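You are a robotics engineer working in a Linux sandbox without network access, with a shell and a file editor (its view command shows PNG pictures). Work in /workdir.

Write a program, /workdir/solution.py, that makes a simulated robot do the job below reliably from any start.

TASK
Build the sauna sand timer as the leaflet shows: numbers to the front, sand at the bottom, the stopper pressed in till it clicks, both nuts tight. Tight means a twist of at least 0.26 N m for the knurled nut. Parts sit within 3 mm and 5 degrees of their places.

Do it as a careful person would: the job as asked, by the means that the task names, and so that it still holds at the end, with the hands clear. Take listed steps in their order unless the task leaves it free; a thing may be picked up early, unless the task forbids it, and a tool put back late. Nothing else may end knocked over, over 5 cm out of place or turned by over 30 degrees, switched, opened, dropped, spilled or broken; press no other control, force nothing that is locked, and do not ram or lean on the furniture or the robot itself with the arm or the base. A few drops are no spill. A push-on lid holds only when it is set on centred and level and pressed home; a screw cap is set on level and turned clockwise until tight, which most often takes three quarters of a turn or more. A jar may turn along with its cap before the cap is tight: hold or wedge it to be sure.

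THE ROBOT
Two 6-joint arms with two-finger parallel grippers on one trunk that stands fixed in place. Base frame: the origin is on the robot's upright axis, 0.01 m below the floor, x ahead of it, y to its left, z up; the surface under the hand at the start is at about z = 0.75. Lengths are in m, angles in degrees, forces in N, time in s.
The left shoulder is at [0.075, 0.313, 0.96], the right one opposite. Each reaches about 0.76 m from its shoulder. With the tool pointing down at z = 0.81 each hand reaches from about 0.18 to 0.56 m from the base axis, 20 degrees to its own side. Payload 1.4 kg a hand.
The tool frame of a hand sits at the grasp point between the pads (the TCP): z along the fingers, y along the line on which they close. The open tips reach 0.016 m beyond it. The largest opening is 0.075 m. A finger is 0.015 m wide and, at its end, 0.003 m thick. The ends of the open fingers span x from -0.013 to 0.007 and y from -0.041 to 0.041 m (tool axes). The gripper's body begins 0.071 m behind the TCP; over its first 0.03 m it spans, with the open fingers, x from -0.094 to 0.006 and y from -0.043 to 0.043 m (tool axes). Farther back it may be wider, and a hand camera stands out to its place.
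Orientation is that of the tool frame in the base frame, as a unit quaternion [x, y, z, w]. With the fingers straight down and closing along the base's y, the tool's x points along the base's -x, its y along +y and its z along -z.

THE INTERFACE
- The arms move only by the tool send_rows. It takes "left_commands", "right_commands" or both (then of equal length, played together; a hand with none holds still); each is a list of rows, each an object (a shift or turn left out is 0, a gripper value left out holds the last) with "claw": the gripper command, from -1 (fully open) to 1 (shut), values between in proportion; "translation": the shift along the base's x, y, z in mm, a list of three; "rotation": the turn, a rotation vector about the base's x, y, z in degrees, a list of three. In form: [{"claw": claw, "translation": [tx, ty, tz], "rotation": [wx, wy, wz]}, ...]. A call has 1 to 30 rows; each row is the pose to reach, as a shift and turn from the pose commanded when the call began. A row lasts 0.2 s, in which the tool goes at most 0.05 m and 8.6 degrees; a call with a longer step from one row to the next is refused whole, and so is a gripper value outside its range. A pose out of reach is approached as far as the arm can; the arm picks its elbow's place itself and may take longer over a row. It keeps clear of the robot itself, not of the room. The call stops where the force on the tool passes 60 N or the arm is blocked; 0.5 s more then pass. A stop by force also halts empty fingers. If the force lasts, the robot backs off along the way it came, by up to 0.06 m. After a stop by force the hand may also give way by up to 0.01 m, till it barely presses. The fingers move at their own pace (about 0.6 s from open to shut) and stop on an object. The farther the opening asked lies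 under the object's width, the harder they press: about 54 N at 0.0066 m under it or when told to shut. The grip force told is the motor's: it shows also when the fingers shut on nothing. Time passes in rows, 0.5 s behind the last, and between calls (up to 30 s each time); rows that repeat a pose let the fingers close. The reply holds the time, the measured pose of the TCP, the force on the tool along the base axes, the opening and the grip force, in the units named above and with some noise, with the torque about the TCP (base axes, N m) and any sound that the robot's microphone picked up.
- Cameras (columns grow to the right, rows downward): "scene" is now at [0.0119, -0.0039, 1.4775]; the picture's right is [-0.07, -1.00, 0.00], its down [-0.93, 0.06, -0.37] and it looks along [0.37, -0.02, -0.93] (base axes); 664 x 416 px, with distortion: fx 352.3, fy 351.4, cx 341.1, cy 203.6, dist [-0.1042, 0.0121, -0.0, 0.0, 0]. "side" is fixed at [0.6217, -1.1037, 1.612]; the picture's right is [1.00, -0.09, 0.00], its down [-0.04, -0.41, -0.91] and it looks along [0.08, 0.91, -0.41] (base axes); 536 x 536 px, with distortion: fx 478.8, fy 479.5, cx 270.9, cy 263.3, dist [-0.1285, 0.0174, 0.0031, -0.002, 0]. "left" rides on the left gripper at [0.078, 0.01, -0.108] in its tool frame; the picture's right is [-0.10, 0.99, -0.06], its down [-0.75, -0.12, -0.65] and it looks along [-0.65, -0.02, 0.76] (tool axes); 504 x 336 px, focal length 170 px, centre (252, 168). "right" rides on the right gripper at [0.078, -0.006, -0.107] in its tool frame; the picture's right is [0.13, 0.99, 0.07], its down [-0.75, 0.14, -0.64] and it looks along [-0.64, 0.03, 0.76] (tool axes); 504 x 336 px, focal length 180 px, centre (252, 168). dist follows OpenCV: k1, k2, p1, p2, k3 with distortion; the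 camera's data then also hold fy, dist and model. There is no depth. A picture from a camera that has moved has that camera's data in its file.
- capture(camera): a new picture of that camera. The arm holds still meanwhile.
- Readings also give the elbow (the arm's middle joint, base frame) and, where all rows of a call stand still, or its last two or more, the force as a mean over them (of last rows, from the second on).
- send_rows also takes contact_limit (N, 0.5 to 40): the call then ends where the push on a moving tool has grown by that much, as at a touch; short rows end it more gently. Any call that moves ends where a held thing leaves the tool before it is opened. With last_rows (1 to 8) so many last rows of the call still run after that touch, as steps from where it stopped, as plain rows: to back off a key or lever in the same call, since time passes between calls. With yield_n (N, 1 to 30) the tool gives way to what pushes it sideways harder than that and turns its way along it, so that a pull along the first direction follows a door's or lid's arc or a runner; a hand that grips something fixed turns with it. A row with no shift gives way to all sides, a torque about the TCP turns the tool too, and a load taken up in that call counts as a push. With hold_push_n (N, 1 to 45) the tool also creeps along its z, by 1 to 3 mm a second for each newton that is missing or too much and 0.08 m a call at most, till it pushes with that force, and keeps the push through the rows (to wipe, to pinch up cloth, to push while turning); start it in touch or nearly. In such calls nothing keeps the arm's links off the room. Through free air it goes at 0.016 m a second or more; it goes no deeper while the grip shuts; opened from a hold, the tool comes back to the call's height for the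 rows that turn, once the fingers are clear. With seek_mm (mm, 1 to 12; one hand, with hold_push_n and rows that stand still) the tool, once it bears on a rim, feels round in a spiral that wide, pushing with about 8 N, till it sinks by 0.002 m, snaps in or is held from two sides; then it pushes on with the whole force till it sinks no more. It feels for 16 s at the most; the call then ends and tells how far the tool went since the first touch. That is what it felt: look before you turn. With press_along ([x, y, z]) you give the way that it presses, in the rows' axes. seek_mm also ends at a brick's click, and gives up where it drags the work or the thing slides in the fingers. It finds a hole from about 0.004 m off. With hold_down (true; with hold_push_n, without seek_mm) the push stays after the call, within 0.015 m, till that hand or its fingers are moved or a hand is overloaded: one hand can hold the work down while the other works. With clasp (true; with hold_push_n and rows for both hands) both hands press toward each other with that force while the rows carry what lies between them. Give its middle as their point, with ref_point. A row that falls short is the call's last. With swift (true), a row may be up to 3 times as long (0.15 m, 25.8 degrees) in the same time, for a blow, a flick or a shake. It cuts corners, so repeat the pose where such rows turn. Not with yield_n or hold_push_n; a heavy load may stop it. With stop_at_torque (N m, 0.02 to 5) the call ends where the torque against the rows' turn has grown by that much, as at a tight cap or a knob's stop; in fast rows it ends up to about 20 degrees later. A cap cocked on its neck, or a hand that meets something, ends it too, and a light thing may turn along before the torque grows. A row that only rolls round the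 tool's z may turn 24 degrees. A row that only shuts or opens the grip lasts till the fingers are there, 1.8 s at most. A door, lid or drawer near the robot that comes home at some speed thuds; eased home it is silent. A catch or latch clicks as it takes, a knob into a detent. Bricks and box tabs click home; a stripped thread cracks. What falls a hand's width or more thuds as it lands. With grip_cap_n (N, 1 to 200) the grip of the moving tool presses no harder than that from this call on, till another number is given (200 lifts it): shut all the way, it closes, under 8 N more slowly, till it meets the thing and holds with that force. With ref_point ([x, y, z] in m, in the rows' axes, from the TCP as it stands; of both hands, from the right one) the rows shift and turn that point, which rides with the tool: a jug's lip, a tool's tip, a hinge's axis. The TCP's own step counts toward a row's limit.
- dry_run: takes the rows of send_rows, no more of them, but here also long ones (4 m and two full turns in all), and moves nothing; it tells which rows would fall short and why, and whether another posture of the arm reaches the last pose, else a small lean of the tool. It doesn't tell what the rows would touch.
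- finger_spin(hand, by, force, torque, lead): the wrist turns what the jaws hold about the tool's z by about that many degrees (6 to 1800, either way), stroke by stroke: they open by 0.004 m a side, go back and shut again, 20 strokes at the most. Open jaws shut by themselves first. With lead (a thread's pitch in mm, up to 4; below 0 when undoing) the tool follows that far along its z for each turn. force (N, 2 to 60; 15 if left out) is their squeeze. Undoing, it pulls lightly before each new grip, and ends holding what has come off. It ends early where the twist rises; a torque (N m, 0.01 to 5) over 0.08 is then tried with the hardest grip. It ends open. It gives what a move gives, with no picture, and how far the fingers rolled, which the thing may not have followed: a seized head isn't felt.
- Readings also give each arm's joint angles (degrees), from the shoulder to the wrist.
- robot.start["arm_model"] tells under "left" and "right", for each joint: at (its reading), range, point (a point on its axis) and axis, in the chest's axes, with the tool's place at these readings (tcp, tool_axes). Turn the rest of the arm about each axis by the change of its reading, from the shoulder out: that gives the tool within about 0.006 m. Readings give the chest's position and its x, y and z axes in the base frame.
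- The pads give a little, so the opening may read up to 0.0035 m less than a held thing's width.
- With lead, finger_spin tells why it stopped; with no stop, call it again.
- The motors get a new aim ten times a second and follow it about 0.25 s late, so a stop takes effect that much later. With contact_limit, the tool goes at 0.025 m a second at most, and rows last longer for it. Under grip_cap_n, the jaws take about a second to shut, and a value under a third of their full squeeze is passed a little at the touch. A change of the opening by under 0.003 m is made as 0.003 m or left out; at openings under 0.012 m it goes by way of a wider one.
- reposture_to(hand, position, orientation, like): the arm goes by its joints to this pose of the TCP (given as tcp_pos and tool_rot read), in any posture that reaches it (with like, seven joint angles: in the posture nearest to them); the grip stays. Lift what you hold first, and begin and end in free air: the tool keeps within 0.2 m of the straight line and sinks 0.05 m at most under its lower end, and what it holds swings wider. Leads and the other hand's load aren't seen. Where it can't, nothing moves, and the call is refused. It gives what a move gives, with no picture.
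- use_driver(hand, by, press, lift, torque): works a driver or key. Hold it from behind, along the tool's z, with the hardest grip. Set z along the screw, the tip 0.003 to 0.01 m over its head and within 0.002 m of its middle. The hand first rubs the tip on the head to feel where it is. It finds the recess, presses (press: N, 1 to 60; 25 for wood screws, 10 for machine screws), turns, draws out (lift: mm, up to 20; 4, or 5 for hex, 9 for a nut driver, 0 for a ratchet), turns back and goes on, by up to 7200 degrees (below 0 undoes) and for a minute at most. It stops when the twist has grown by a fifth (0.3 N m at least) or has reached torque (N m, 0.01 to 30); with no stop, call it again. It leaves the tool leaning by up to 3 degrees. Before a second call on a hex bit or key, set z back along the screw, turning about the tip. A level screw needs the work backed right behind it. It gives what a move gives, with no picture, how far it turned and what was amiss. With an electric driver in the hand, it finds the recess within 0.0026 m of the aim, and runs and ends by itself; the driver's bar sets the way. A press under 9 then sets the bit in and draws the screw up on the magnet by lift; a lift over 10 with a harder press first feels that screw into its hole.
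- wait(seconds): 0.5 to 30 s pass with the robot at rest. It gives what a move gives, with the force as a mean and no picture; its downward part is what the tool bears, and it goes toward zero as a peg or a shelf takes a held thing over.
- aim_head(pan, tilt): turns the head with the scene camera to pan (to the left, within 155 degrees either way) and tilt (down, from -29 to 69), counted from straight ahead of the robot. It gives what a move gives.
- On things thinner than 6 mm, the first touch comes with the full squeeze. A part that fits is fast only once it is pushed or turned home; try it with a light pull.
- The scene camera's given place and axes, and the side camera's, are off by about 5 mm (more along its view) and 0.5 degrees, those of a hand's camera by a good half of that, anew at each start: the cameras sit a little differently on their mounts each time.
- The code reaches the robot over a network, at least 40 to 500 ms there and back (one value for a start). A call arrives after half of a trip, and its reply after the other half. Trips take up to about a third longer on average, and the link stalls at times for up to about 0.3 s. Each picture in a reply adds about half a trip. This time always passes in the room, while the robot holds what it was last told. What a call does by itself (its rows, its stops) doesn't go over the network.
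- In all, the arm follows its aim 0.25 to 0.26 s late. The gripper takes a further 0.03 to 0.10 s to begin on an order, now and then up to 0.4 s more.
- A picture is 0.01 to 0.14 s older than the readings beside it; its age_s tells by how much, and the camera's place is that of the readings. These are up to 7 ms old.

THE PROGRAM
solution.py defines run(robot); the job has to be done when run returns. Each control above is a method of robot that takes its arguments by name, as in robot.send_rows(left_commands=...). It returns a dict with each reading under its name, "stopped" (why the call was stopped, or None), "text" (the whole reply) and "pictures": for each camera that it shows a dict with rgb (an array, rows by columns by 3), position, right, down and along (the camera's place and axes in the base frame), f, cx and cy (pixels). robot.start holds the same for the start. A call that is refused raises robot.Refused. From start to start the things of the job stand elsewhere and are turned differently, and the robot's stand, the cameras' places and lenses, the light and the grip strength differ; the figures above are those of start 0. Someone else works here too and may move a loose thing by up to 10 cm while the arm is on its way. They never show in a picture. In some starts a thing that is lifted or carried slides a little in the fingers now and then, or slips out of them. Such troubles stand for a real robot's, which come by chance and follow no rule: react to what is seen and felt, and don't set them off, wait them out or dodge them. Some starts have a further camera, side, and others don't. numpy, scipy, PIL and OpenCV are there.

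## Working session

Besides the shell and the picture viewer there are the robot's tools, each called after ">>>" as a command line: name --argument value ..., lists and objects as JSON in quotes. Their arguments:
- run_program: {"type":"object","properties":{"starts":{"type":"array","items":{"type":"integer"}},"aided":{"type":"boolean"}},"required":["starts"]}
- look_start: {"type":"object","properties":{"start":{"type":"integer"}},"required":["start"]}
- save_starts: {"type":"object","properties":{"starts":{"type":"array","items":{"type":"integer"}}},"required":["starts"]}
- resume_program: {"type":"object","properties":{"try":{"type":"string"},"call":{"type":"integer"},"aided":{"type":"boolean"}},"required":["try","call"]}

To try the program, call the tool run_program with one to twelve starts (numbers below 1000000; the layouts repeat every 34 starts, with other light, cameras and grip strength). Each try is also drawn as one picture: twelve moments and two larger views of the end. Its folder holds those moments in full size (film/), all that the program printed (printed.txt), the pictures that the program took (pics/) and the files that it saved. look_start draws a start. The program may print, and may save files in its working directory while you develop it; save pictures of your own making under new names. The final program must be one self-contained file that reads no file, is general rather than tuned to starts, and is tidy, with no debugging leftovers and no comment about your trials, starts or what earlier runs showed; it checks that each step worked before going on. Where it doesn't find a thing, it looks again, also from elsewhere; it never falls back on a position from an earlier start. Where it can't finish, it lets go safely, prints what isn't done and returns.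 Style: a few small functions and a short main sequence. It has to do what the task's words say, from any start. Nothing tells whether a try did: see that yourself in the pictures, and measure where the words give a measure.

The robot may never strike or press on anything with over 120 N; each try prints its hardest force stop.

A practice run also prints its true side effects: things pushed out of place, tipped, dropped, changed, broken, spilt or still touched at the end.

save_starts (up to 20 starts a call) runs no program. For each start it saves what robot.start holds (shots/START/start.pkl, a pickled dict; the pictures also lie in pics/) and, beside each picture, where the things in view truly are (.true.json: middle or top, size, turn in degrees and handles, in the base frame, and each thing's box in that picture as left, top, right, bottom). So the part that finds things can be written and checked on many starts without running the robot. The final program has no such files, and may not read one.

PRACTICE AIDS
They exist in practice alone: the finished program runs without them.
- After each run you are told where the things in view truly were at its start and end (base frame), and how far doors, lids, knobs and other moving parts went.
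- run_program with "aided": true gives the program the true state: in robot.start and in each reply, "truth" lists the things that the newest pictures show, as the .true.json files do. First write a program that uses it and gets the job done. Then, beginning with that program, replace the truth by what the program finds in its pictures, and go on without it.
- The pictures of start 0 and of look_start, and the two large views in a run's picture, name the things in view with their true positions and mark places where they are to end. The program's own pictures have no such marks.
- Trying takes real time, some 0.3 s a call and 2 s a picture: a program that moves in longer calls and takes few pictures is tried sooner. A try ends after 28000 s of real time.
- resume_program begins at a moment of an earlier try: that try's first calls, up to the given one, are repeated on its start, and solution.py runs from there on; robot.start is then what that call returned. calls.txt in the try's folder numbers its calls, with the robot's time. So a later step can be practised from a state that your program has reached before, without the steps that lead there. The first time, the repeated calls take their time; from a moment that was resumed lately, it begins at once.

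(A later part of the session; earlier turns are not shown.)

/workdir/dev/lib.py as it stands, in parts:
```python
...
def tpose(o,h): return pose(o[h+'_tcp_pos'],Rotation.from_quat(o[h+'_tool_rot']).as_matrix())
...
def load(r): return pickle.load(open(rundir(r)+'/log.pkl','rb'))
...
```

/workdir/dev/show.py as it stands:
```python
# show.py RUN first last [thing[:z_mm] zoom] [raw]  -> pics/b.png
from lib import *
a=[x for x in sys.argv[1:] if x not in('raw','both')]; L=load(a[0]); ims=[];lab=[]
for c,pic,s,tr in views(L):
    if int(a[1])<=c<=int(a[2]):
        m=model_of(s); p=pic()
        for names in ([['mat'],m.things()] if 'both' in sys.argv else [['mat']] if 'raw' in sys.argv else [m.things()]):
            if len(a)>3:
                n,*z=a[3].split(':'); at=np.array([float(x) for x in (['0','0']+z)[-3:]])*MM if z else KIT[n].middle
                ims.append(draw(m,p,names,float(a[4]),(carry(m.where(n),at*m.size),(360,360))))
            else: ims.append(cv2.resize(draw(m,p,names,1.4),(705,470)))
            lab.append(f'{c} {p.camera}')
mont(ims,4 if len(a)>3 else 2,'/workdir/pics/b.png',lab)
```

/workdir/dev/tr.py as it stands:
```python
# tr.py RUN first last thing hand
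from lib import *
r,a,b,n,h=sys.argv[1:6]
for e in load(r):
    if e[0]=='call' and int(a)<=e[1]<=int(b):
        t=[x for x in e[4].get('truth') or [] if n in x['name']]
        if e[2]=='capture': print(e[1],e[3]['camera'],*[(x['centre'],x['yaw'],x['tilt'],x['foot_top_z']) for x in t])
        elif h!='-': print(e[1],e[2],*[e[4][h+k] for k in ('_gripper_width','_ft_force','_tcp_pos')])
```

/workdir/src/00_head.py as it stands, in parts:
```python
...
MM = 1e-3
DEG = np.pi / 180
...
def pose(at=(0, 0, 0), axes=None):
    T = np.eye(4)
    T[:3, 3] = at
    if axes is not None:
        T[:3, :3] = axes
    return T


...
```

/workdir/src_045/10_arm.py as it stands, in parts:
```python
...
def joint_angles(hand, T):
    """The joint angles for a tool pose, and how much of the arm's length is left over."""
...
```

```bash
cd /workdir/dev; sed -n '/^\[63[0-9]\]/,/^\[715\]/p' ../runs/048_start80/log.txt | grep -v "sight\|confirm" | cut -c1-110; sed -n '/^\[758\]/,/^\[786\] >/p' ../runs/048_start80/log.txt | cut -c1-330 | head -40
```

```text
[631]  turned 0.08 (0.6 -1.0 4.1) (-0.1 -0.6 -0.3)
[632]  turned 0.06 (-2.2 0.2 2.8) (-0.3 0.3 -0.8)
[635]    settle (-0.4 0.6 -1.0) (-0.1 0.1 -0.2) (-0.1 0.3 -0.8 0.8 0.2 0.1)
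[637]  turned 0.01 (-0.1 1.3 4.5) (-1.2 -1.5 -0.8)
[638]  turned 0.39 (-3.0 -1.2 1.8) (-0.5 0.3 -1.3)
[642] TRUE scale [0.565, 0.066, 0.817] 0
[642]  nut (-56.5 -2.8 138.6)
[643]    settle (-0.9 0.2 -0.8) (0.1 0.1 0.0) (-0.1 0.3 -1.0 0.8 0.1 0.0)
[645]  wind 0.17 (1.7 -1.6 5.3) (6.3 -0.0 15.9)
[646]  wind 0.29 (0.5 -1.2 6.3) (6.5 0.3 15.7)
[647]  wind 0.32 (1.0 -0.6 4.8) (5.7 0.5 16.2)
[648]  wind 0.33 (0.1 -1.3 5.1) (5.8 0.3 15.8)
[649]  wind 0.25 (0.6 -0.8 4.6) (6.1 0.3 15.5)
[650]  wind 0.27 (0.9 -0.8 5.5) (6.5 0.3 15.3)
[651]  wind 0.17 (0.0 -1.2 3.6) (6.8 0.4 15.0)
[652]  wind 0.14 (0.3 -0.9 4.8) (6.9 0.5 14.9)
[653]  wind 0.22 (0.2 -1.0 4.5) (7.0 0.6 14.6)
[654]  wind 0.18 (0.0 -2.3 4.4) (7.2 0.6 14.1)
[655]  wind 0.19 (0.4 -0.6 4.6) (7.4 0.6 14.0)
[656]  wind 0.23 (-0.9 -1.0 4.8) (7.5 0.7 13.8)
[657]  wind 0.24 (0.4 -0.6 5.1) (7.4 0.8 13.8)
[658]  wind 0.32 (0.5 -1.8 3.3) (7.8 0.7 13.6)
[659] wound 15 False 0.05 138.56
[662]    settle (1.0 0.6 0.9) (-0.2 0.1 0.1) (0.0 0.2 -0.6 0.6 0.3 0.1)
[664]  turned 0.33 (0.4 -0.6 2.3) (1.3 -1.0 -1.3)
[668] TRUE scale [0.566, 0.066, 0.817] 0
[668]  nut (-56.5 -2.8 138.5)
[669]    settle (-0.3 -0.7 0.3) (0.2 -0.1 0.1) (-0.1 0.1 -0.4 0.4 0.1 -0.1)
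[671]  wind 0.26 (-0.3 -2.8 4.5) (7.0 0.3 17.1)
[672]  wind 0.39 (0.4 -2.0 5.5) (7.2 0.4 16.9)
[673]  wind 0.39 (0.1 -1.3 5.3) (7.4 0.4 16.5)
[674]  wind 0.33 (-0.3 -1.3 5.3) (7.7 0.5 16.1)
[675]  wind 0.3 (0.7 -2.0 6.2) (8.0 0.4 15.9)
[676]  wind 0.26 (0.4 -1.9 4.9) (8.2 0.4 15.7)
[677]  wind 0.25 (-0.3 -1.2 5.1) (8.4 0.6 15.2)
[678]  wind 0.24 (0.1 -1.0 4.3) (8.5 0.8 15.1)
[679]  wind 0.18 (0.6 -1.5 4.0) (8.6 1.2 15.1)
[680]  wind 0.2 (-0.6 -0.6 5.7) (9.3 1.0 14.5)
[681]  wind 0.16 (0.4 -0.1 4.8) (9.3 1.1 14.5)
[682]  wind 0.19 (2.0 -0.8 3.9) (9.4 1.3 14.3)
[683]  wind 0.3 (0.8 -0.8 3.6) (9.4 1.1 14.1)
[684]  wind 0.25 (-0.3 -0.7 4.5) (9.4 1.1 14.2)
[685] wound 17 False 0.05 138.51
[689]  nut (-56.5 -2.8 138.4)
[690]    settle (-0.0 -0.8 -1.6) (0.1 0.1 -0.3) (-0.1 0.0 -0.5 0.5 0.1 0.0)
[692]  turned 0.34 (1.8 -0.8 4.1) (1.8 -1.7 -1.0)
[696]  nut (-56.5 -2.7 138.4)
[697]    settle (0.2 0.5 1.4) (-0.2 -0.2 0.1) (-0.1 0.2 -0.6 0.6 0.2 -0.0)
[699]  wind 0.28 (1.3 -2.8 3.9) (8.3 0.2 16.1)
[700]  wind 0.35 (0.0 -0.7 4.9) (8.4 0.3 15.8)
[701]  wind 0.34 (0.7 -1.0 4.0) (8.7 0.3 15.5)
[702]  wind 0.35 (0.5 -2.0 4.8) (8.9 0.6 15.2)
[703]  wind 0.4 (1.1 -1.6 4.3) (9.1 0.7 15.0)
[704]  wind 0.31 (0.8 -1.6 3.7) (9.4 0.6 14.8)
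[705]  wind 0.28 (0.0 -0.5 5.2) (9.6 0.6 14.4)
[706]  wind 0.28 (0.1 -0.6 4.0) (9.9 0.8 14.0)
[707]  wind 0.29 (1.5 -1.5 4.3) (10.0 1.1 14.0)
[708]  wind 0.19 (-0.2 -0.5 4.9) (10.1 1.0 13.4)
[709]  wind 0.21 (1.0 -2.1 4.7) (10.3 1.0 13.3)
[710]  wind 0.25 (0.1 -0.4 5.2) (10.2 1.0 13.4)
[711]  wind 0.2 (0.7 -0.6 4.6) (9.8 1.1 13.8)
[712]  wind 0.25 (0.3 -1.0 4.4) (9.9 0.9 13.8)
[713] wound 19 True 0.05 138.41
[715] > mount nut 2 38.6 min
[758] > confirm nut 2
[758] sight nut 2 0.69 0.67 33.32 31.94
[758] < confirm nut 2 True
[758] placed True (56.3 -2.9 145.0) (-0.1 -0.3) base (0.4 33.1 0.0)
[758] > tighten nut 2 40.4 min
[758] stroke right 112 42.0
[763] sight nut 2 0.81 0.81 22.7 22.63
[763]  nut (56.3 -3.0 145.1)
[764]    settle (2.3 -0.9 -7.6) (-0.4 0.2 0.6) (0.1 -1.5 1.5 -0.8 0.1 0.9)
[765]    settle (0.1 -0.7 -3.3) (0.1 0.3 -0.1) (0.2 -1.6 1.2 -0.6 0.2 0.8)
[766]    settle (0.9 0.0 6.6) (0.1 -0.3 -0.0) (0.2 -1.5 1.9 -1.2 0.2 0.8)
[767]    settle (-0.4 0.0 0.8) (0.1 -0.1 0.1) (0.2 -1.4 1.8 -1.1 0.2 0.9)
[769]  turned 0.02 (-0.6 0.2 5.1) (0.4 -0.3 -1.1)
[770]  turned 0.07 (-3.7 -4.7 2.3) (-0.1 -0.0 -2.0)
[771] TEXT ["right hand out of reach, approached as far as the arm can: row 1 (row 1: the arm can't take that pose from this posture; short by 0.0 m and 3.0 degrees)"]
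[771] ! tighten nut 2 the right hand fell short
[771] > back_off
[773] > mount nut 2 41.1 min
[773] > tighten nut 2 41.1 min
[773] stroke right 112 42.0
[778] TRUE scale [0.571, 0.066, 0.817] 6
[778] sight nut 2 0.78 0.77 21.35 21.26
[778]  nut (56.2 -3.1 144.9)
[779]    settle (-1.9 -0.3 -16.8) (0.5 -1.3 -0.1) (-0.1 2.1 -7.7 7.0 -0.1 -0.1)
[779] ! tighten nut 2 the right hand is held back
[779] > back_off
[781] > mount nut 2 41.6 min
[781] > tighten nut 2 41.6 min
[781] stroke right 112 42.0
[785] sight nut 2 0.74 0.74 19.72 19.91
[785]  nut (56.2 -3.1 144.9)
[786]    settle (-1.4 1.1 -16.1) (0.5 -1.4 0.0) (-0.2 1.9 -7.2 6.7 -0.1 -0.2)
[786] ! tighten nut 2 the right hand is held back
[786] > back_off
```

```bash
cd /workdir/dev; export OMP_NUM_THREADS=1 OPENBLAS_NUM_THREADS=1; cat jl.py | head -20; cat > /tmp/q.py <<'E'
from lib import *
np.set_printoptions(precision=1,suppress=True,linewidth=200)
L=load('048_start80')
for i,e in enumerate(L):
    if e[0]=='call' and e[2]=='send_rows' and 759<=e[1]<=786 and 'right_commands' in e[3]:
        s=[x for x in L[:i] if x[0]=='snap'][-1]; A=s[4]['aim']['right']; qs=[]
        for r in e[3]['right_commands']:
            T=pose(A[:3,3]+np.array(r['translation'])*MM,Rotation.from_rotvec(np.array(r['rotation'])*DEG).as_matrix()@A[:3,:3]); qs.append(joint_angles('right',T))
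        print(e[1],len(qs),'first',qs[0][0]/DEG,'last',qs[-1][0]/DEG,'spare',round(min(q[1] for q in qs)/MM,1),round(qs[-1][1]/MM,1),'got',np.delete(e[4]['right_joint angles'],2),e[4]['right_ft_force'],e[4]['right_gripper_width'])
for e in L:
    if e[0]=='call' and 630<=e[1]<=720:
        if e[2]=='capture': print(e[1],[(t['centre'],t['turn'] if 'turn' in t else t.get('yaw')) for t in e[4]['truth'] if 'nut' in t['name']][:1])
        elif e[3].get('grip_cap_n'): print(e[1],e[3]['grip_cap_n'],e[4]['left_finger_force'],e[4]['left_gripper_width'])
E
PYTHONPATH=. python /tmp/q.py
```

```text
# jl.py RUN first last hand : per-joint lag after each call
from lib import *
r,a,b,h=sys.argv[1:5]; L=load(r); last=None
for i,e in enumerate(L):
    if e[0]=='call' and int(a)<=e[1]<=int(b) and e[2]=='send_rows' and h+'_commands' in e[3]:
        s=next(x for x in L[i:] if x[0]=='snap'); aim=s[4]['aim'][h]; told=s[4]['told'][h]
        q=joint_angles(h,told)[0]; c=joint_angles(h,aim)[0]
        print(e[1],len(e[3][h+'_commands']),'lag',(q-c)/DEG,'dq',(q-last)/DEG if last is not None else q/DEG,((told-aim)[:3,3]/MM).round(1),e[4][h+'_ft_force'],e[4][h+'_ft_torque']); last=qTraceback (most recent call last):
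  File "/tmp/q.py", line 1, in <module>
    from lib import *
  File "/workdir/dev/lib.py", line 2, in <module>
    from u import *
  File "/workdir/dev/u.py", line 1, in <module>
    import json,pickle,glob,os,numpy as np,cv2,sys
ModuleNotFoundError: No module named 'cv2'
```

```bash
cd /workdir/dev; export OMP_NUM_THREADS=1 OPENBLAS_NUM_THREADS=1; cp /tmp/q.py q.py; python q.py
```

```text
760 1 first [ 35.1  45.8  50.4  44.6 104.9  21.4] last [ 35.1  45.8  50.4  44.6 104.9  21.4] spare 26.2 26.2 got [ 35.1  45.5  50.4  44.2 104.8  21.1] [-2.3, -0.3, -1.9] 0.0462
761 16 first [ 34.9  45.7  50.1  44.4 104.   20. ] last [ 23.4  53.8  41.8  53.2  49.1 -48.8] spare 15.3 15.3 got [ 23.5  54.2  40.3  53.9  49.5 -49.3] [-1.7, -0.5, -0.6] 0.0462
764 11 first [ 22.7  52.   45.   50.7  46.8 -50.8] last [ 23.9  53.6  49.6  46.1  49.3 -48.4] spare 19.0 25.0 got [ 23.5  54.5  47.6  47.5  48.9 -49.7] [1.0, 0.2, 0.6] 0.0462
765 12 first [ 23.3  54.   45.2  49.9  48.4 -50.2] last [ 24.   52.1  51.1  45.3  49.5 -47.4] spare 19.4 27.2 got [ 23.5  53.1  49.3  46.6  48.7 -48.7] [2.2, 0.7, 1.1] 0.0462
766 12 first [ 23.3  52.5  47.2  48.6  48.3 -49. ] last [ 24.1  52.   50.9  45.5  49.6 -47.5] spare 20.6 26.8 got [ 23.6  52.8  47.8  47.8  48.9 -48.7] [-0.3, 0.0, 0.7] 0.0462
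767 11 first [ 22.9  50.4  47.   49.5  47.1 -49.9] last [ 24.1  52.1  51.6  45.   49.6 -47.5] spare 21.6 27.9 got [ 23.7  52.7  49.2  46.7  48.9 -48.8] [0.4, -0.2, 0.1] 0.0462
768 1 first [ 24.1  52.1  51.6  45.   49.6 -47.5] last [ 24.1  52.1  51.6  45.   49.6 -47.5] spare 27.9 27.9 got [ 23.7  52.7  49.3  46.7  48.9 -48.8] [-0.4, 0.2, -0.3] 0.0245
769 8 first [ 23.7  54.1  49.6  48.   50.3 -48.8] last [31.7 36.5 83.1 13.2 86.4 -1.7] spare 25.0 91.6 got [31.3 36.3 81.3 12.2 85.1 -2.9] [-0.6, 0.2, 5.1] 0.0245
770 9 first [31.5 37.2 82.5 13.9 86.1 -2. ] last [ 41.2  55.1  48.   49.8 128.9  51.5] spare 22.8 22.8 got [ 40.9  53.1  48.4  47.6 129.3  50.1] [-3.7, -4.7, 2.3] 0.0245
771 1 first [ 41.2  55.1  48.   49.8 128.9  51.5] last [ 41.2  55.1  48.   49.8 128.9  51.5] spare 22.8 22.8 got [ 40.8  53.   48.3  47.6 129.4  50.1] [1.5, 0.3, -0.6] 0.0464
772 1 first [ 40.8  53.   48.2  47.7 129.3  50. ] last [ 40.8  53.   48.2  47.7 129.3  50. ] spare 23.2 23.2 got [ 40.8  53.   48.3  47.6 129.4  50.1] [-0.3, 0.1, 0.5] 0.0544
773 8 first [ 40.8  53.1  46.9  48.9 129.3  50.1] last [ 40.7  55.5  34.4  59.  129.3  50.1] spare 8.4 8.4 got [ 40.8  51.5  48.3  49.6 129.8  50.4] [-1.9, -1.6, -1.0] 0.0544
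774 1 first [ 40.7  55.5  34.4  59.  129.3  50.1] last [ 40.7  55.5  34.4  59.  129.3  50.1] spare 8.4 8.4 got [ 40.8  51.5  48.3  49.6 129.6  50.4] [0.4, -0.3, -0.9] 0.0464
775 20 first [ 40.8  51.5  47.1  50.7 129.6  50.4] last [ 29.1  55.1  33.2  60.5  74.8 -17.1] spare 7.1 7.4 got [ 29.6  49.8  47.9  51.   75.6 -16.7] [0.5, 0.0, 0.1] 0.0464
776 12 first [ 40.   49.1  46.8  48.5 125.9  44.9] last [33.2 32.2 87.   1.6 98.2 23.4] spare 21.3 101.8 got [ 24.   50.4  52.7  45.4  49.6 -48.3] [-3.7, -0.4, 0.0] 0.0464
779 12 first [ 23.8  49.9  50.2  47.8  49.  -48.8] last [ 23.9  53.6  49.5  46.2  49.4 -48.3] spare 18.9 24.9 got [ 23.7  50.7  57.5  39.1  49.  -48.6] [-2.6, -3.3, 2.4] 0.0456
780 1 first [ 23.9  53.6  49.5  46.2  49.4 -48.3] last [ 23.9  53.6  49.5  46.2  49.4 -48.3] spare 24.9 24.9 got [ 23.8  50.9  57.5  39.2  49.  -48.6] [-1.3, -0.4, -0.5] 0.0536
781 6 first [ 23.8  53.1  49.5  46.5  49.3 -48.4] last [ 23.7  50.9  48.5  48.3  49.  -48.7] spare 23.6 23.6 got [ 23.7  50.   58.   39.7  49.  -48.6] [3.5, 1.2, 0.5] 0.0537
782 1 first [ 23.7  50.9  48.5  48.3  49.  -48.7] last [ 23.7  50.9  48.5  48.3  49.  -48.7] spare 23.6 23.6 got [ 23.7  50.   57.9  39.5  49.2 -48.6] [1.3, -0.7, -0.3] 0.0461
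783 5 first [ 23.7  50.3  56.6  40.7  49.2 -48.6] last [ 23.6  53.8  41.7  53.3  49.  -48.8] spare 15.2 15.2 got [ 23.7  50.   53.5  44.6  48.9 -48.8] [-5.0, -1.2, -0.8] 0.0456
786 12 first [ 23.5  49.3  51.3  46.8  48.5 -49.2] last [ 24.   53.6  49.7  46.1  49.4 -48.3] spare 19.1 25.1 got [ 24.   50.9  56.9  39.4  49.1 -48.5] [0.4, -0.4, 1.7] 0.0461
630 40 38.7 0.0241
636 40 37.6 0.0243
642 [([0.565, 0.066, 0.817], -82.0)]
644 200 50.0 0.024
663 40 37.8 0.024
668 [([0.566, 0.066, 0.817], -82.0)]
670 200 50.3 0.024
689 [([0.566, 0.066, 0.817], -82.0)]
691 40 37.9 0.0241
696 [([0.566, 0.066, 0.817], -82.0)]
698 200 49.7 0.024
719 [([0.566, 0.066, 0.817], -82.0)]
```

```bash
cd /workdir/dev; export OMP_NUM_THREADS=1 OPENBLAS_NUM_THREADS=1; cat > jq.py <<'E'
# jq.py RUN first last hand : commanded against measured
from lib import *
np.set_printoptions(precision=1,suppress=True,linewidth=200)
r,a,b,h=sys.argv[1:5]; L=load(r)
for i,e in enumerate(L):
    if e[0]=='snap': A=e[4]['aim'][h]
    if e[0]=='call' and e[2]=='send_rows' and h+'_commands' in e[3]:
        r=e[3][h+'_commands'][-1]
        A=pose(A[:3,3]+np.array(r['translation'])*MM,Rotation.from_rotvec(np.array(r['rotation'])*DEG).as_matrix()@A[:3,:3]); q,sp=joint_angles(h,A); T=tpose(e[4],h)
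        if int(a)<=e[1]<=int(b): print(e[1],len(e[3][h+'_commands']),e[4]['clock'],q/DEG,round(sp/MM),'lag',(joint_angles(h,T)[0]-q)/DEG,(T-A)[:3,3]/MM,'z',round(T[2,3]/MM,1),e[4][h+'_ft_force'],round(e[4][h+'_gripper_width']/MM))
E
python jq.py 048_start80 629 644 left; python jq.py 048_start80 767 773 right; python jq.py 048_start40 727 742 right; grep -h "out of reach" ../runs/*/log.txt
```

```text
629 11 1575.9 [ 29.2  49.1  54.9  64.5 127.9  70.6] 33 lag [-0.1 -0.8 -0.2  0.2 -0.4 -0.2] [ 0.2 -0.9  7.5] z 909.9 [-0.1, -0.9, 0.2] 46
630 1 1577.7 [ 29.2  49.1  54.9  64.5 127.9  70.6] 33 lag [-0.1 -0.7  0.4 -0.5 -0.4 -0.1] [ 0.6 -0.4  3.4] z 905.8 [-1.1, 1.0, 3.3] 24
631 10 1581.4 [20.8 29.6 92.4 22.  89.7  2.3] 117 lag [ 0.2 -0.6 -1.  -1.5  0.9  0.8] [10.7 -3.5 13.9] z 904.4 [0.6, -1.0, 4.1] 24
632 10 1584.8 [ 12.2  48.6  58.6  61.9  52.6 -64.7] 39 lag [ 0.2 -1.8  0.2 -1.3 -0.8  0.4] [ 4.8 -5.  15.7] z 906.0 [-2.2, 0.2, 2.8] 24
633 1 1586.6 [ 12.2  48.6  58.6  61.9  52.6 -64.7] 39 lag [ 0.2 -0.8 -1.1  0.  -0.7  0.2] [ 4.  -4.7 13.2] z 903.5 [-1.2, 0.2, 0.2] 46
634 17 1591.1 [ 28.7  48.4  52.9  66.4 127.2  70.1] 30 lag [-0.2 -0.9  0.9 -0.6 -0.6 -0.6] [-0.5  0.6  3.2] z 919.8 [-2.4, 1.2, -1.6] 46
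635 11 1594.3 [ 29.1  49.2  54.8  64.5 127.8  70.5] 33 lag [-0.2 -1.1  0.5 -0.3 -0.7 -0.6] [-0.1 -0.2  6.4] z 908.6 [-0.5, -0.3, 1.4] 46
636 1 1596.2 [ 29.1  49.2  54.8  64.5 127.8  70.5] 33 lag [-0.1 -0.7  0.2 -0.2 -0.4 -0. ] [ 0.6 -0.2  4.4] z 906.6 [-1.0, 0.9, 0.2] 24
637 10 1599.1 [20.8 29.7 92.  22.3 89.7  2.3] 116 lag [ 0.2 -0.6 -1.  -1.3  0.6  0.5] [ 9.8 -4.  13.4] z 904.7 [-0.1, 1.3, 4.5] 24
638 10 1602.5 [ 12.3  48.6  58.3  62.   52.6 -64.6] 38 lag [ 0.2 -1.7  0.2 -1.7 -0.6  2.5] [ 4.5 -5.  15.3] z 906.3 [-3.0, -1.2, 1.8] 24
639 1 1603.9 [ 12.3  48.6  58.3  62.   52.6 -64.6] 38 lag [-0.  -1.   0.1 -0.8 -0.6  0.5] [ 3.  -2.3  9. ] z 900.0 [-1.6, 0.6, 0.4] 46
640 17 1608.3 [ 28.7  48.5  52.9  66.4 127.2  70.1] 30 lag [-0.2 -1.   0.9 -0.6 -0.6 -0.1] [-0.5  0.8  3.4] z 919.9 [-1.6, 1.7, -1.1] 46
643 11 1614.3 [ 29.2  49.2  55.   64.4 128.1  70.7] 33 lag [-0.1 -1.1  0.5 -0.1 -0.6 -0.4] [-1.  -0.1  5.9] z 908.0 [0.1, 0.4, 0.3] 46
644 1 1616.2 [ 29.2  49.2  55.   64.4 128.1  70.7] 33 lag [-0.1 -0.8  0.1  0.2 -0.6 -0. ] [-0.6 -0.6  5.7] z 907.8 [0.2, -0.5, 0.0] 24
767 11 1872.2 [ 24.1  52.1  51.6  45.   49.6 -47.5] 28 lag [-0.5  0.6 -2.2  1.7 -0.7 -1.3] [ 3.4 -2.   5.8] z 923.8 [0.4, -0.2, 0.1] 46
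768 1 1874.0 [ 24.1  52.1  51.6  45.   49.6 -47.5] 28 lag [-0.4  0.6 -2.3  1.8 -0.7 -1.4] [ 3.3 -1.9  5.8] z 923.8 [-0.4, 0.2, -0.3] 24
769 8 1876.6 [31.7 36.5 83.1 13.2 86.4 -1.7] 92 lag [-0.5 -0.2 -1.8 -0.9 -1.4 -1.2] [10.5  4.6 17.5] z 925.3 [-0.6, 0.2, 5.1] 24
770 9 1880.1 [ 41.2  55.1  48.   49.8 128.9  51.5] 23 lag [-0.3 -2.   0.5 -2.3  0.4 -1.4] [ 8.3  0.9 20.5] z 921.9 [-3.7, -4.7, 2.3] 24
771 1 1882.1 [ 41.2  55.1  48.   49.8 128.9  51.5] 23 lag [-0.4 -2.   0.2 -2.2  0.4 -1.4] [ 8.9  0.4 21.9] z 923.3 [1.5, 0.3, -0.6] 46
772 1 1883.3 [ 40.8  53.   48.2  47.7 129.3  50. ] 23 lag [-0.  -0.   0.   0.   0.   0.1] [ 0.1 -0.3 -0.1] z 923.2 [-0.3, 0.1, 0.5] 54
773 8 1885.9 [ 40.7  55.5  34.4  59.  129.3  50.1] 8 lag [ 0.1 -4.2 14.1 -9.5  0.5  0.3] [ -5.   -3.8 -28.2] z 935.0 [-1.9, -1.6, -1.0] 54
729 11 1468.9 [ 12.2  54.3  53.5  49.8  39.3 -61.3] 31 lag [-0.3 -1.3  0.3 -0.2 -0.4 -0.2] [ 1.4 -1.3 10.5] z 905.4 [-0.3, -0.3, 0.7] 46
730 1 1471.0 [ 12.2  54.3  53.5  49.8  39.3 -61.3] 31 lag [-0.3 -0.4 -0.6  0.7 -0.5 -0.5] [ 1.1 -1.7  6.4] z 901.3 [0.2, -1.4, -0.8] 23
731 9 1473.5 [22.5 31.9 99.4 -1.7 86.7 -4.6] 137 lag [-0.3 -0.5 -1.  -2.3 -0.5 -0.1] [12.8  3.1 17.9] z 898.6 [3.2, 0.4, 4.1] 23
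732 10 1476.5 [ 35.1  55.2  54.1  50.7 140.9  57.1] 32 lag [-0.3 -1.8  0.1 -1.6  1.5 -0.3] [ 8.4 -2.  20.5] z 904.1 [-2.8, -2.6, 2.1] 23
733 1 1477.5 [ 35.1  55.2  54.1  50.7 140.9  57.1] 32 lag [-0.3 -0.9 -0.3 -0.6  1.5 -0.1] [ 5.7 -3.4 13.2] z 896.8 [-1.5, -2.1, 0.8] 46
734 16 1481.3 [ 11.9  53.5  51.5  52.1  38.9 -61.8] 28 lag [ 0.3 -1.3  1.6 -1.2  0.5  0.8] [-1.7  1.6  3.2] z 914.1 [-3.4, 0.1, -0.4] 46
735 11 1484.2 [ 12.1  54.8  52.7  50.7  39.3 -61.5] 29 lag [-0.2 -1.3  0.4 -0.4 -0.5 -0.4] [ 1.4 -0.6 10.4] z 903.6 [0.1, 0.0, 0.2] 46
736 1 1486.1 [ 12.1  54.8  52.7  50.7  39.3 -61.5] 29 lag [-0.2 -0.4 -0.4  0.4 -0.5 -0.6] [ 1.5 -0.9  6.5] z 899.7 [-2.0, 0.1, 0.0] 23
737 9 1488.5 [22.5 32.2 99.3 -1.9 86.9 -4.7] 137 lag [-0.4 -0.5 -0.9 -2.3 -0.9  0. ] [12.4  3.5 17.6] z 896.8 [0.3, 0.3, 3.4] 23
738 10 1492.0 [ 35.   55.2  54.2  50.3 140.8  57. ] 32 lag [-0.3 -1.9  0.2 -1.9  1.4 -0.4] [ 8.5 -1.6 19.9] z 902.2 [-3.9, -2.5, 2.0] 23
739 1 1493.0 [ 35.   55.2  54.2  50.3 140.8  57. ] 32 lag [-0.3 -1.3  0.3 -1.2  1.4 -0.2] [ 6.1 -3.  14.5] z 896.8 [-0.5, -1.2, 2.3] 46
740 16 1496.9 [ 11.9  53.5  51.5  52.1  38.9 -61.8] 28 lag [ 0.3 -0.8  0.6 -0.2  0.5  0.5] [-1.8  1.6  3.7] z 914.6 [-3.3, 0.7, -0.8] 46
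741 11 1499.7 [ 12.1  54.9  52.6  50.8  39.4 -61.4] 29 lag [-0.3 -0.6 -0.4  0.6 -0.6 -0.5] [ 1.  -1.1  8.3] z 901.7 [0.3, -0.2, 0.8] 46
742 12 1502.7 [ 12.1  54.5  53.   50.3  39.5 -61.3] 30 lag [-0.3 -0.7 -0.4  0.5 -0.6 -0.4] [ 1.4 -1.4  9.2] z 903.9 [-0.3, -0.2, 0.0] 46
[389] TEXT ['left hand out of reach, approached as far as the arm can: row 7 (row 7: the arm would meet the other arm; short by 0.022 m and 2.0 degrees)']
[293] TEXT ['left hand out of reach, approached as far as the arm can: row 19 (row 19: the arm would meet the other arm; short by 0.01 m and 1.0 degrees)']
[771] TEXT ["right hand out of reach, approached as far as the arm can: row 1 (row 1: the arm can't take that pose from this posture; short by 0.0 m and 3.0 degrees)"]
```

```bash
cd /workdir/dev; export OMP_NUM_THREADS=1 OPENBLAS_NUM_THREADS=1; sed -n '/^\[245\]/,/^\[308\]/p' ../runs/048_start80/log.txt | grep -v "sight\|confirm\|trial" | cut -c1-140; python tr.py 048_start80 255 330 crossbar - ; python show.py 048_start80 259 291 crossbar 2
```

```text
260 right ([0.62, -0.138, 0.805], 97.0, 37, [0.778, 0.832])
264 right ([0.438, -0.057, 0.812], 96.0, 37, [0.787, 0.836])
267 right ([0.441, -0.061, 0.778], 100.0, 5, [0.768, 0.788])
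272 right ([0.442, -0.055, 0.764], 99.0, 0, [0.757, 0.771])
276 scene ([0.442, -0.055, 0.764], 99.0, 0, [0.757, 0.771])
281 left ([0.442, -0.055, 0.764], 99.0, 0, [0.757, 0.771])
284 left ([0.442, -0.055, 0.764], 99.0, 0, [0.757, 0.771])
291 left ([0.437, -0.051, 0.79], 99.0, 2, [0.781, 0.799])
298 left ([0.433, -0.05, 0.764], 100.0, 0, [0.757, 0.771])
299 right ([0.433, -0.05, 0.764], 100.0, 0, [0.757, 0.771])
307 scene ([0.433, -0.05, 0.764], 100.0, 0, [0.757, 0.771])
311 right ([0.433, -0.05, 0.764], 100.0, 0, [0.757, 0.771])
317 left ([0.433, -0.05, 0.764], 100.0, 0, [0.757, 0.771])
324 left ([0.433, -0.05, 0.764], 100.0, 0, [0.757, 0.771])
327 left ([0.433, -0.05, 0.764], 100.0, 0, [0.757, 0.771])
```

View /workdir/pics/b.png

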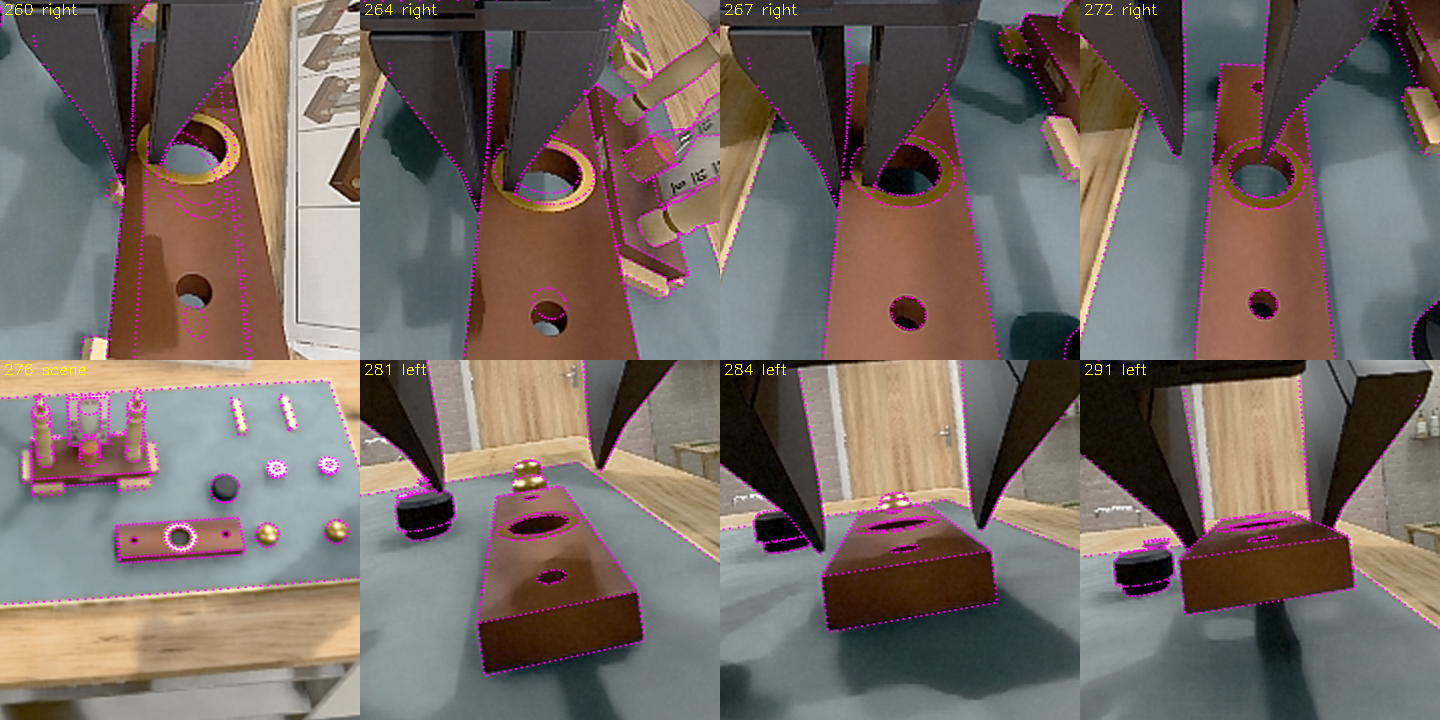

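```bash
cd /workdir/dev; export OMP_NUM_THREADS=1 OPENBLAS_NUM_THREADS=1; cat > q.py <<'E'
from lib import *
np.set_printoptions(precision=2,suppress=True,linewidth=200)
for run,lo,hi,h in (('048_start80',600,730,'left'),('048_start40',640,700,'left'),('048_start40',825,860,'right')):
  L=load(run); print(run)
  for e in L:
    if e[0]=='call' and lo<=e[1]<=hi:
        if e[2]=='capture': print(e[1],[(t['centre'][1:],t['turn'] if 'turn' in t else t.get('yaw')) for t in e[4]['truth'] if 'knurled' in t['name']])
        elif e[3].get('grip_cap_n'): print('  ',e[1],e[3]['grip_cap_n'],e[4][h+'_finger_force'],e[4][h+'_gripper_width'])
E
python q.py; grep -B4 -A1 "wind" ../runs/048_start40/log.txt | grep -v "sight\|TRUE"| cut -c1-100; grep " turned" ../runs/048_start40/log.txt | awk '{printf "%s ", $3}'
```

```text
048_start80
601 [([0.116, 0.904], -83.0), ([-0.244, 0.766], -160.0)]
   603 40 37.4 0.024
   610 40 38.2 0.0243
   616 40 39.5 0.0245
622 [([0.116, 0.903], -108.0), ([-0.244, 0.766], -160.0)]
   624 40 38.0 0.0245
   630 40 38.7 0.0241
   636 40 37.6 0.0243
642 [([0.116, 0.902], -124.0), ([-0.244, 0.766], -160.0)]
   644 200 50.0 0.024
   663 40 37.8 0.024
668 [([0.116, 0.902], -127.0), ([-0.244, 0.766], -160.0)]
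   670 200 50.3 0.024
689 [([0.116, 0.902], -129.0), ([-0.244, 0.766], -160.0)]
   691 40 37.9 0.0241
696 [([0.116, 0.902], -129.0), ([-0.244, 0.766], -160.0)]
   698 200 49.7 0.024
719 [([0.116, 0.902], -131.0), ([-0.244, 0.766], -160.0)]
723 [([0.116, 0.902], -131.0), ([-0.244, 0.766], -160.0)]
726 [([0.116, 0.902], -131.0), ([-0.244, 0.766], -160.0)]
048_start40
   642 40 32.6 0.0231
648 [([0.021, 0.896], 38.0), ([-0.312, 0.766], -79.0)]
   651 40 37.7 0.0228
   657 40 32.9 0.0231
   663 40 32.3 0.0228
668 [([0.021, 0.895], 121.0), ([-0.312, 0.766], -79.0)]
   670 200 54.9 0.0231
685 [([0.021, 0.895], 105.0), ([-0.312, 0.766], -79.0)]
688 [([0.021, 0.895], 105.0), ([-0.312, 0.766], -79.0)]
691 [([0.021, 0.895], 105.0), ([-0.312, 0.766], -79.0)]
   695 25 0.0 0.0462
698 [([0.021, 0.895], 105.0), ([-0.312, 0.794], -79.0)]
048_start40
   825 40 32.7 0.0231
831 [([0.022, 0.895], 106.0), ([-0.081, 0.895], -57.0)]
   833 40 33.0 0.0228
   839 40 32.3 0.0231
844 [([0.022, 0.895], 106.0), ([-0.081, 0.895], 139.0)]
   846 200 55.0 0.0228
859 [([0.022, 0.895], 106.0), ([-0.081, 0.895], 127.0)]
[664]  turned 0.46 (-2.5 0.5 3.0) (0.1 -0.3 -1.1)
[668]  nut (-55.9 -3.0 138.7)
[669]    settle (-0.3 0.5 0.4) (0.2 -0.1 0.1) (0.0 0.3 -0.8 0.7 0.1 0.1)
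[671]  wind 0.16 (2.0 -2.9 3.4) (8.8 -0.1 16.1)
[672]  wind 0.44 (1.7 -2.9 6.1) (8.6 -0.3 16.3)
[673]  wind 0.33 (2.1 -1.9 4.4) (8.5 -0.2 16.0)
[674]  wind 0.37 (1.2 -1.9 4.1) (8.9 0.1 15.5)
[675]  wind 0.38 (-0.1 -1.6 4.7) (8.8 0.2 15.4)
[676]  wind 0.41 (0.0 -1.6 4.3) (8.9 0.3 15.3)
[677]  wind 0.41 (0.1 -2.3 5.1) (8.8 0.2 15.2)
[678]  wind 0.51 (-0.6 -1.8 4.9) (8.8 0.3 15.0)
[679] wound 18 True 0.08 138.74
--
[840]  turned 0.32 (1.1 0.5 3.0) (-0.5 -1.5 -1.2)
[844]  nut (56.2 -2.6 138.7)
[845]    settle (-0.1 0.1 1.7) (-0.2 0.1 -0.3) (0.0 0.1 0.0 0.1 0.1 -0.0)
[847]  wind 0.22 (3.2 0.0 3.3) (9.2 -0.7 14.9)
[848]  wind 0.34 (1.9 -0.2 3.9) (9.0 -0.9 14.9)
[849]  wind 0.38 (2.8 0.6 4.1) (8.7 -0.6 14.9)
[850]  wind 0.39 (2.0 -0.4 3.8) (8.6 -0.5 14.9)
[851]  wind 0.37 (2.4 -0.9 4.2) (8.7 -0.5 15.0)
[852]  wind 0.54 (2.1 -1.1 3.4) (8.7 -0.5 14.8)
[853] wound 17 True 0.05 138.73
(0.4 0.07 0.09 0.04 0.1 0.11 0.03 0.07 0.07 0.05 0.05 0.05 0.09 0.04 0.07 0.07 0.05 0.04 0.1 0.06 0.11 0.1 0.08 0.08 0.09 0.09 0.08 0.04 0.07 0.05 0.08 0.08 0.05 0.02 0.06 0.46 (0.3 0.08 0.02 0.09 0.07 0.06 0.06 0.07 0.05 0.07 0.07 0.1 0.03 0.0 0.05 0.07 0.05 0.03 0.04 0.01 0.07 0.06 0.03 0.06 0.06 0.06 0.09 0.06 0.05 0.05 0.03 0.01 0.04 0.32 
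```

```bash
cd /workdir/dev; export OMP_NUM_THREADS=1 OPENBLAS_NUM_THREADS=1; awk -F'[][]' '$2>=62 && $2<=122' ../runs/048_start40/log.txt | grep -v "confirm\|trial\|settle" | cut -c1-140;  python show.py 048_start40 75 108 scale:0 5
```

```text
[64] sight scale 0.87 0.88 70.82 71.32
[67] sight scale 0.77 0.78 64.8 65.72
[69] width 46.46 45.9 32.2
[72] held (-1.5 -0.2 0.2) (0.4 0.1 -0.3) at (-294.9 -75.3 14.0)
[72] sight scale 0.77 0.76 68.93 63.12
[72] spin 0.96
[72] > insert scale
[74] view 2.79
[80] held (-1.4 -0.1 0.4) (-0.4 -1.3 -0.7) at (-1.6 -0.5 21.6)
[80] sight scale 0.73 0.73 99.63 99.66
[84] held (1.8 0.4 1.1) (-0.6 -0.8 -0.4) at (-0.2 -1.6 11.4)
[84] sight scale 0.68 0.69 93.65 93.71
[85] tap (0.0 0.0 0.0) (1.7 -0.3 2.5) (-0.0 -0.4 0.0) (-0.3 -1.2 0.9)
[86]    lower (3.1 0.6 10.7) 13.7 (1.2 -0.7 1.0)
[87]    lower (5.1 1.7 10.6) 16.53 (-0.4 -0.2 1.5)
[88]    lower (6.3 2.4 10.5) 19.36 (-0.5 -0.1 1.9)
[89]    lower (8.5 3.7 10.4) 22.2 (-0.6 -0.7 2.3)
[90] tap (-0.4 0.4 0.0) (1.6 1.1 2.3) (0.2 -0.5 0.0) (-0.8 -0.6 1.1)
[91]    lower (2.6 1.6 10.7) 13.39 (0.1 -0.2 1.6)
[92]    lower (4.6 2.9 10.6) 16.14 (0.3 -1.4 1.8)
[93]    lower (6.2 3.5 10.5) 19.06 (-0.1 -0.3 1.1)
[94] tap (0.1 -0.8 0.0) (1.3 -0.5 2.6) (0.2 -0.5 0.2) (-0.4 -0.3 1.0)
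[95]    lower (3.1 0.4 10.7) 13.4 (-0.2 -0.6 1.1)
[96]    lower (5.0 1.4 10.6) 16.23 (0.1 -1.1 1.1)
[97]    lower (6.8 2.7 10.6) 19.17 (-0.9 0.9 1.7)
[98]    lower (8.9 3.4 10.5) 21.91 (-0.4 -1.4 3.0)
[99] tap (0.6 0.8 0.0) (2.6 1.0 2.6) (0.1 -0.6 0.1) (-0.8 -0.4 0.7)
[100]    lower (3.9 1.7 10.7) 13.41 (0.5 0.4 1.5)
[101]    lower (5.8 2.8 10.6) 16.16 (0.7 0.0 1.7)
[102]    lower (7.4 3.7 10.6) 19.08 (-1.2 -1.3 2.7)
[103] tap (-1.1 -0.2 0.0) (-0.2 0.1 1.4) (0.2 -0.4 0.2) (-0.2 -0.7 2.1)
[104]    lower (-0.0 0.0 9.4) 12.06 (-1.0 -1.0 2.7)
[105] tap (1.0 -0.7 0.0) (2.8 -0.1 2.6) (0.2 -0.6 0.2) (0.6 0.0 1.5)
[106]    lower (4.6 1.1 10.8) 13.51 (-0.5 0.1 0.9)
[107]    lower (6.4 2.0 10.8) 16.44 (0.2 -0.6 1.6)
[108]    lower (8.0 2.7 10.8) 19.29 (-0.4 0.5 1.4)
[112] held (1.1 0.5 1.8) (-0.6 -1.1 -0.3) at (-0.5 1.5 20.6)
[112] sight scale 0.71 0.76 98.3 95.11
[113] tap (-0.0 0.0 0.0) (0.9 -0.8 1.7) (0.0 -0.1 0.0) (0.7 -0.4 1.7)
[114]    lower (1.0 -0.7 9.4) 12.75 (-2.0 -1.0 3.2)
[115] tap (-0.3 -0.5 0.0) (0.2 -0.1 0.4) (0.2 -0.0 0.0) (0.0 0.6 0.9)
[116]    lower (-0.2 0.0 4.2) 7.55 (-0.4 -0.6 0.3)
[117]    lower (-0.2 0.1 1.0) 8.55 (0.3 0.4 0.7)
[121] TRUE scale [0.582, -0.026, 0.814] 1
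[122] sight scale 0.7 0.7 80.56 80.53
[122] placed True (0.2 20.1 8.2) (-0.1 0.9) base (-0.2 31.6 -0.0)
[122] > straighten scale 4.8 min
[122] > come_close scale
```

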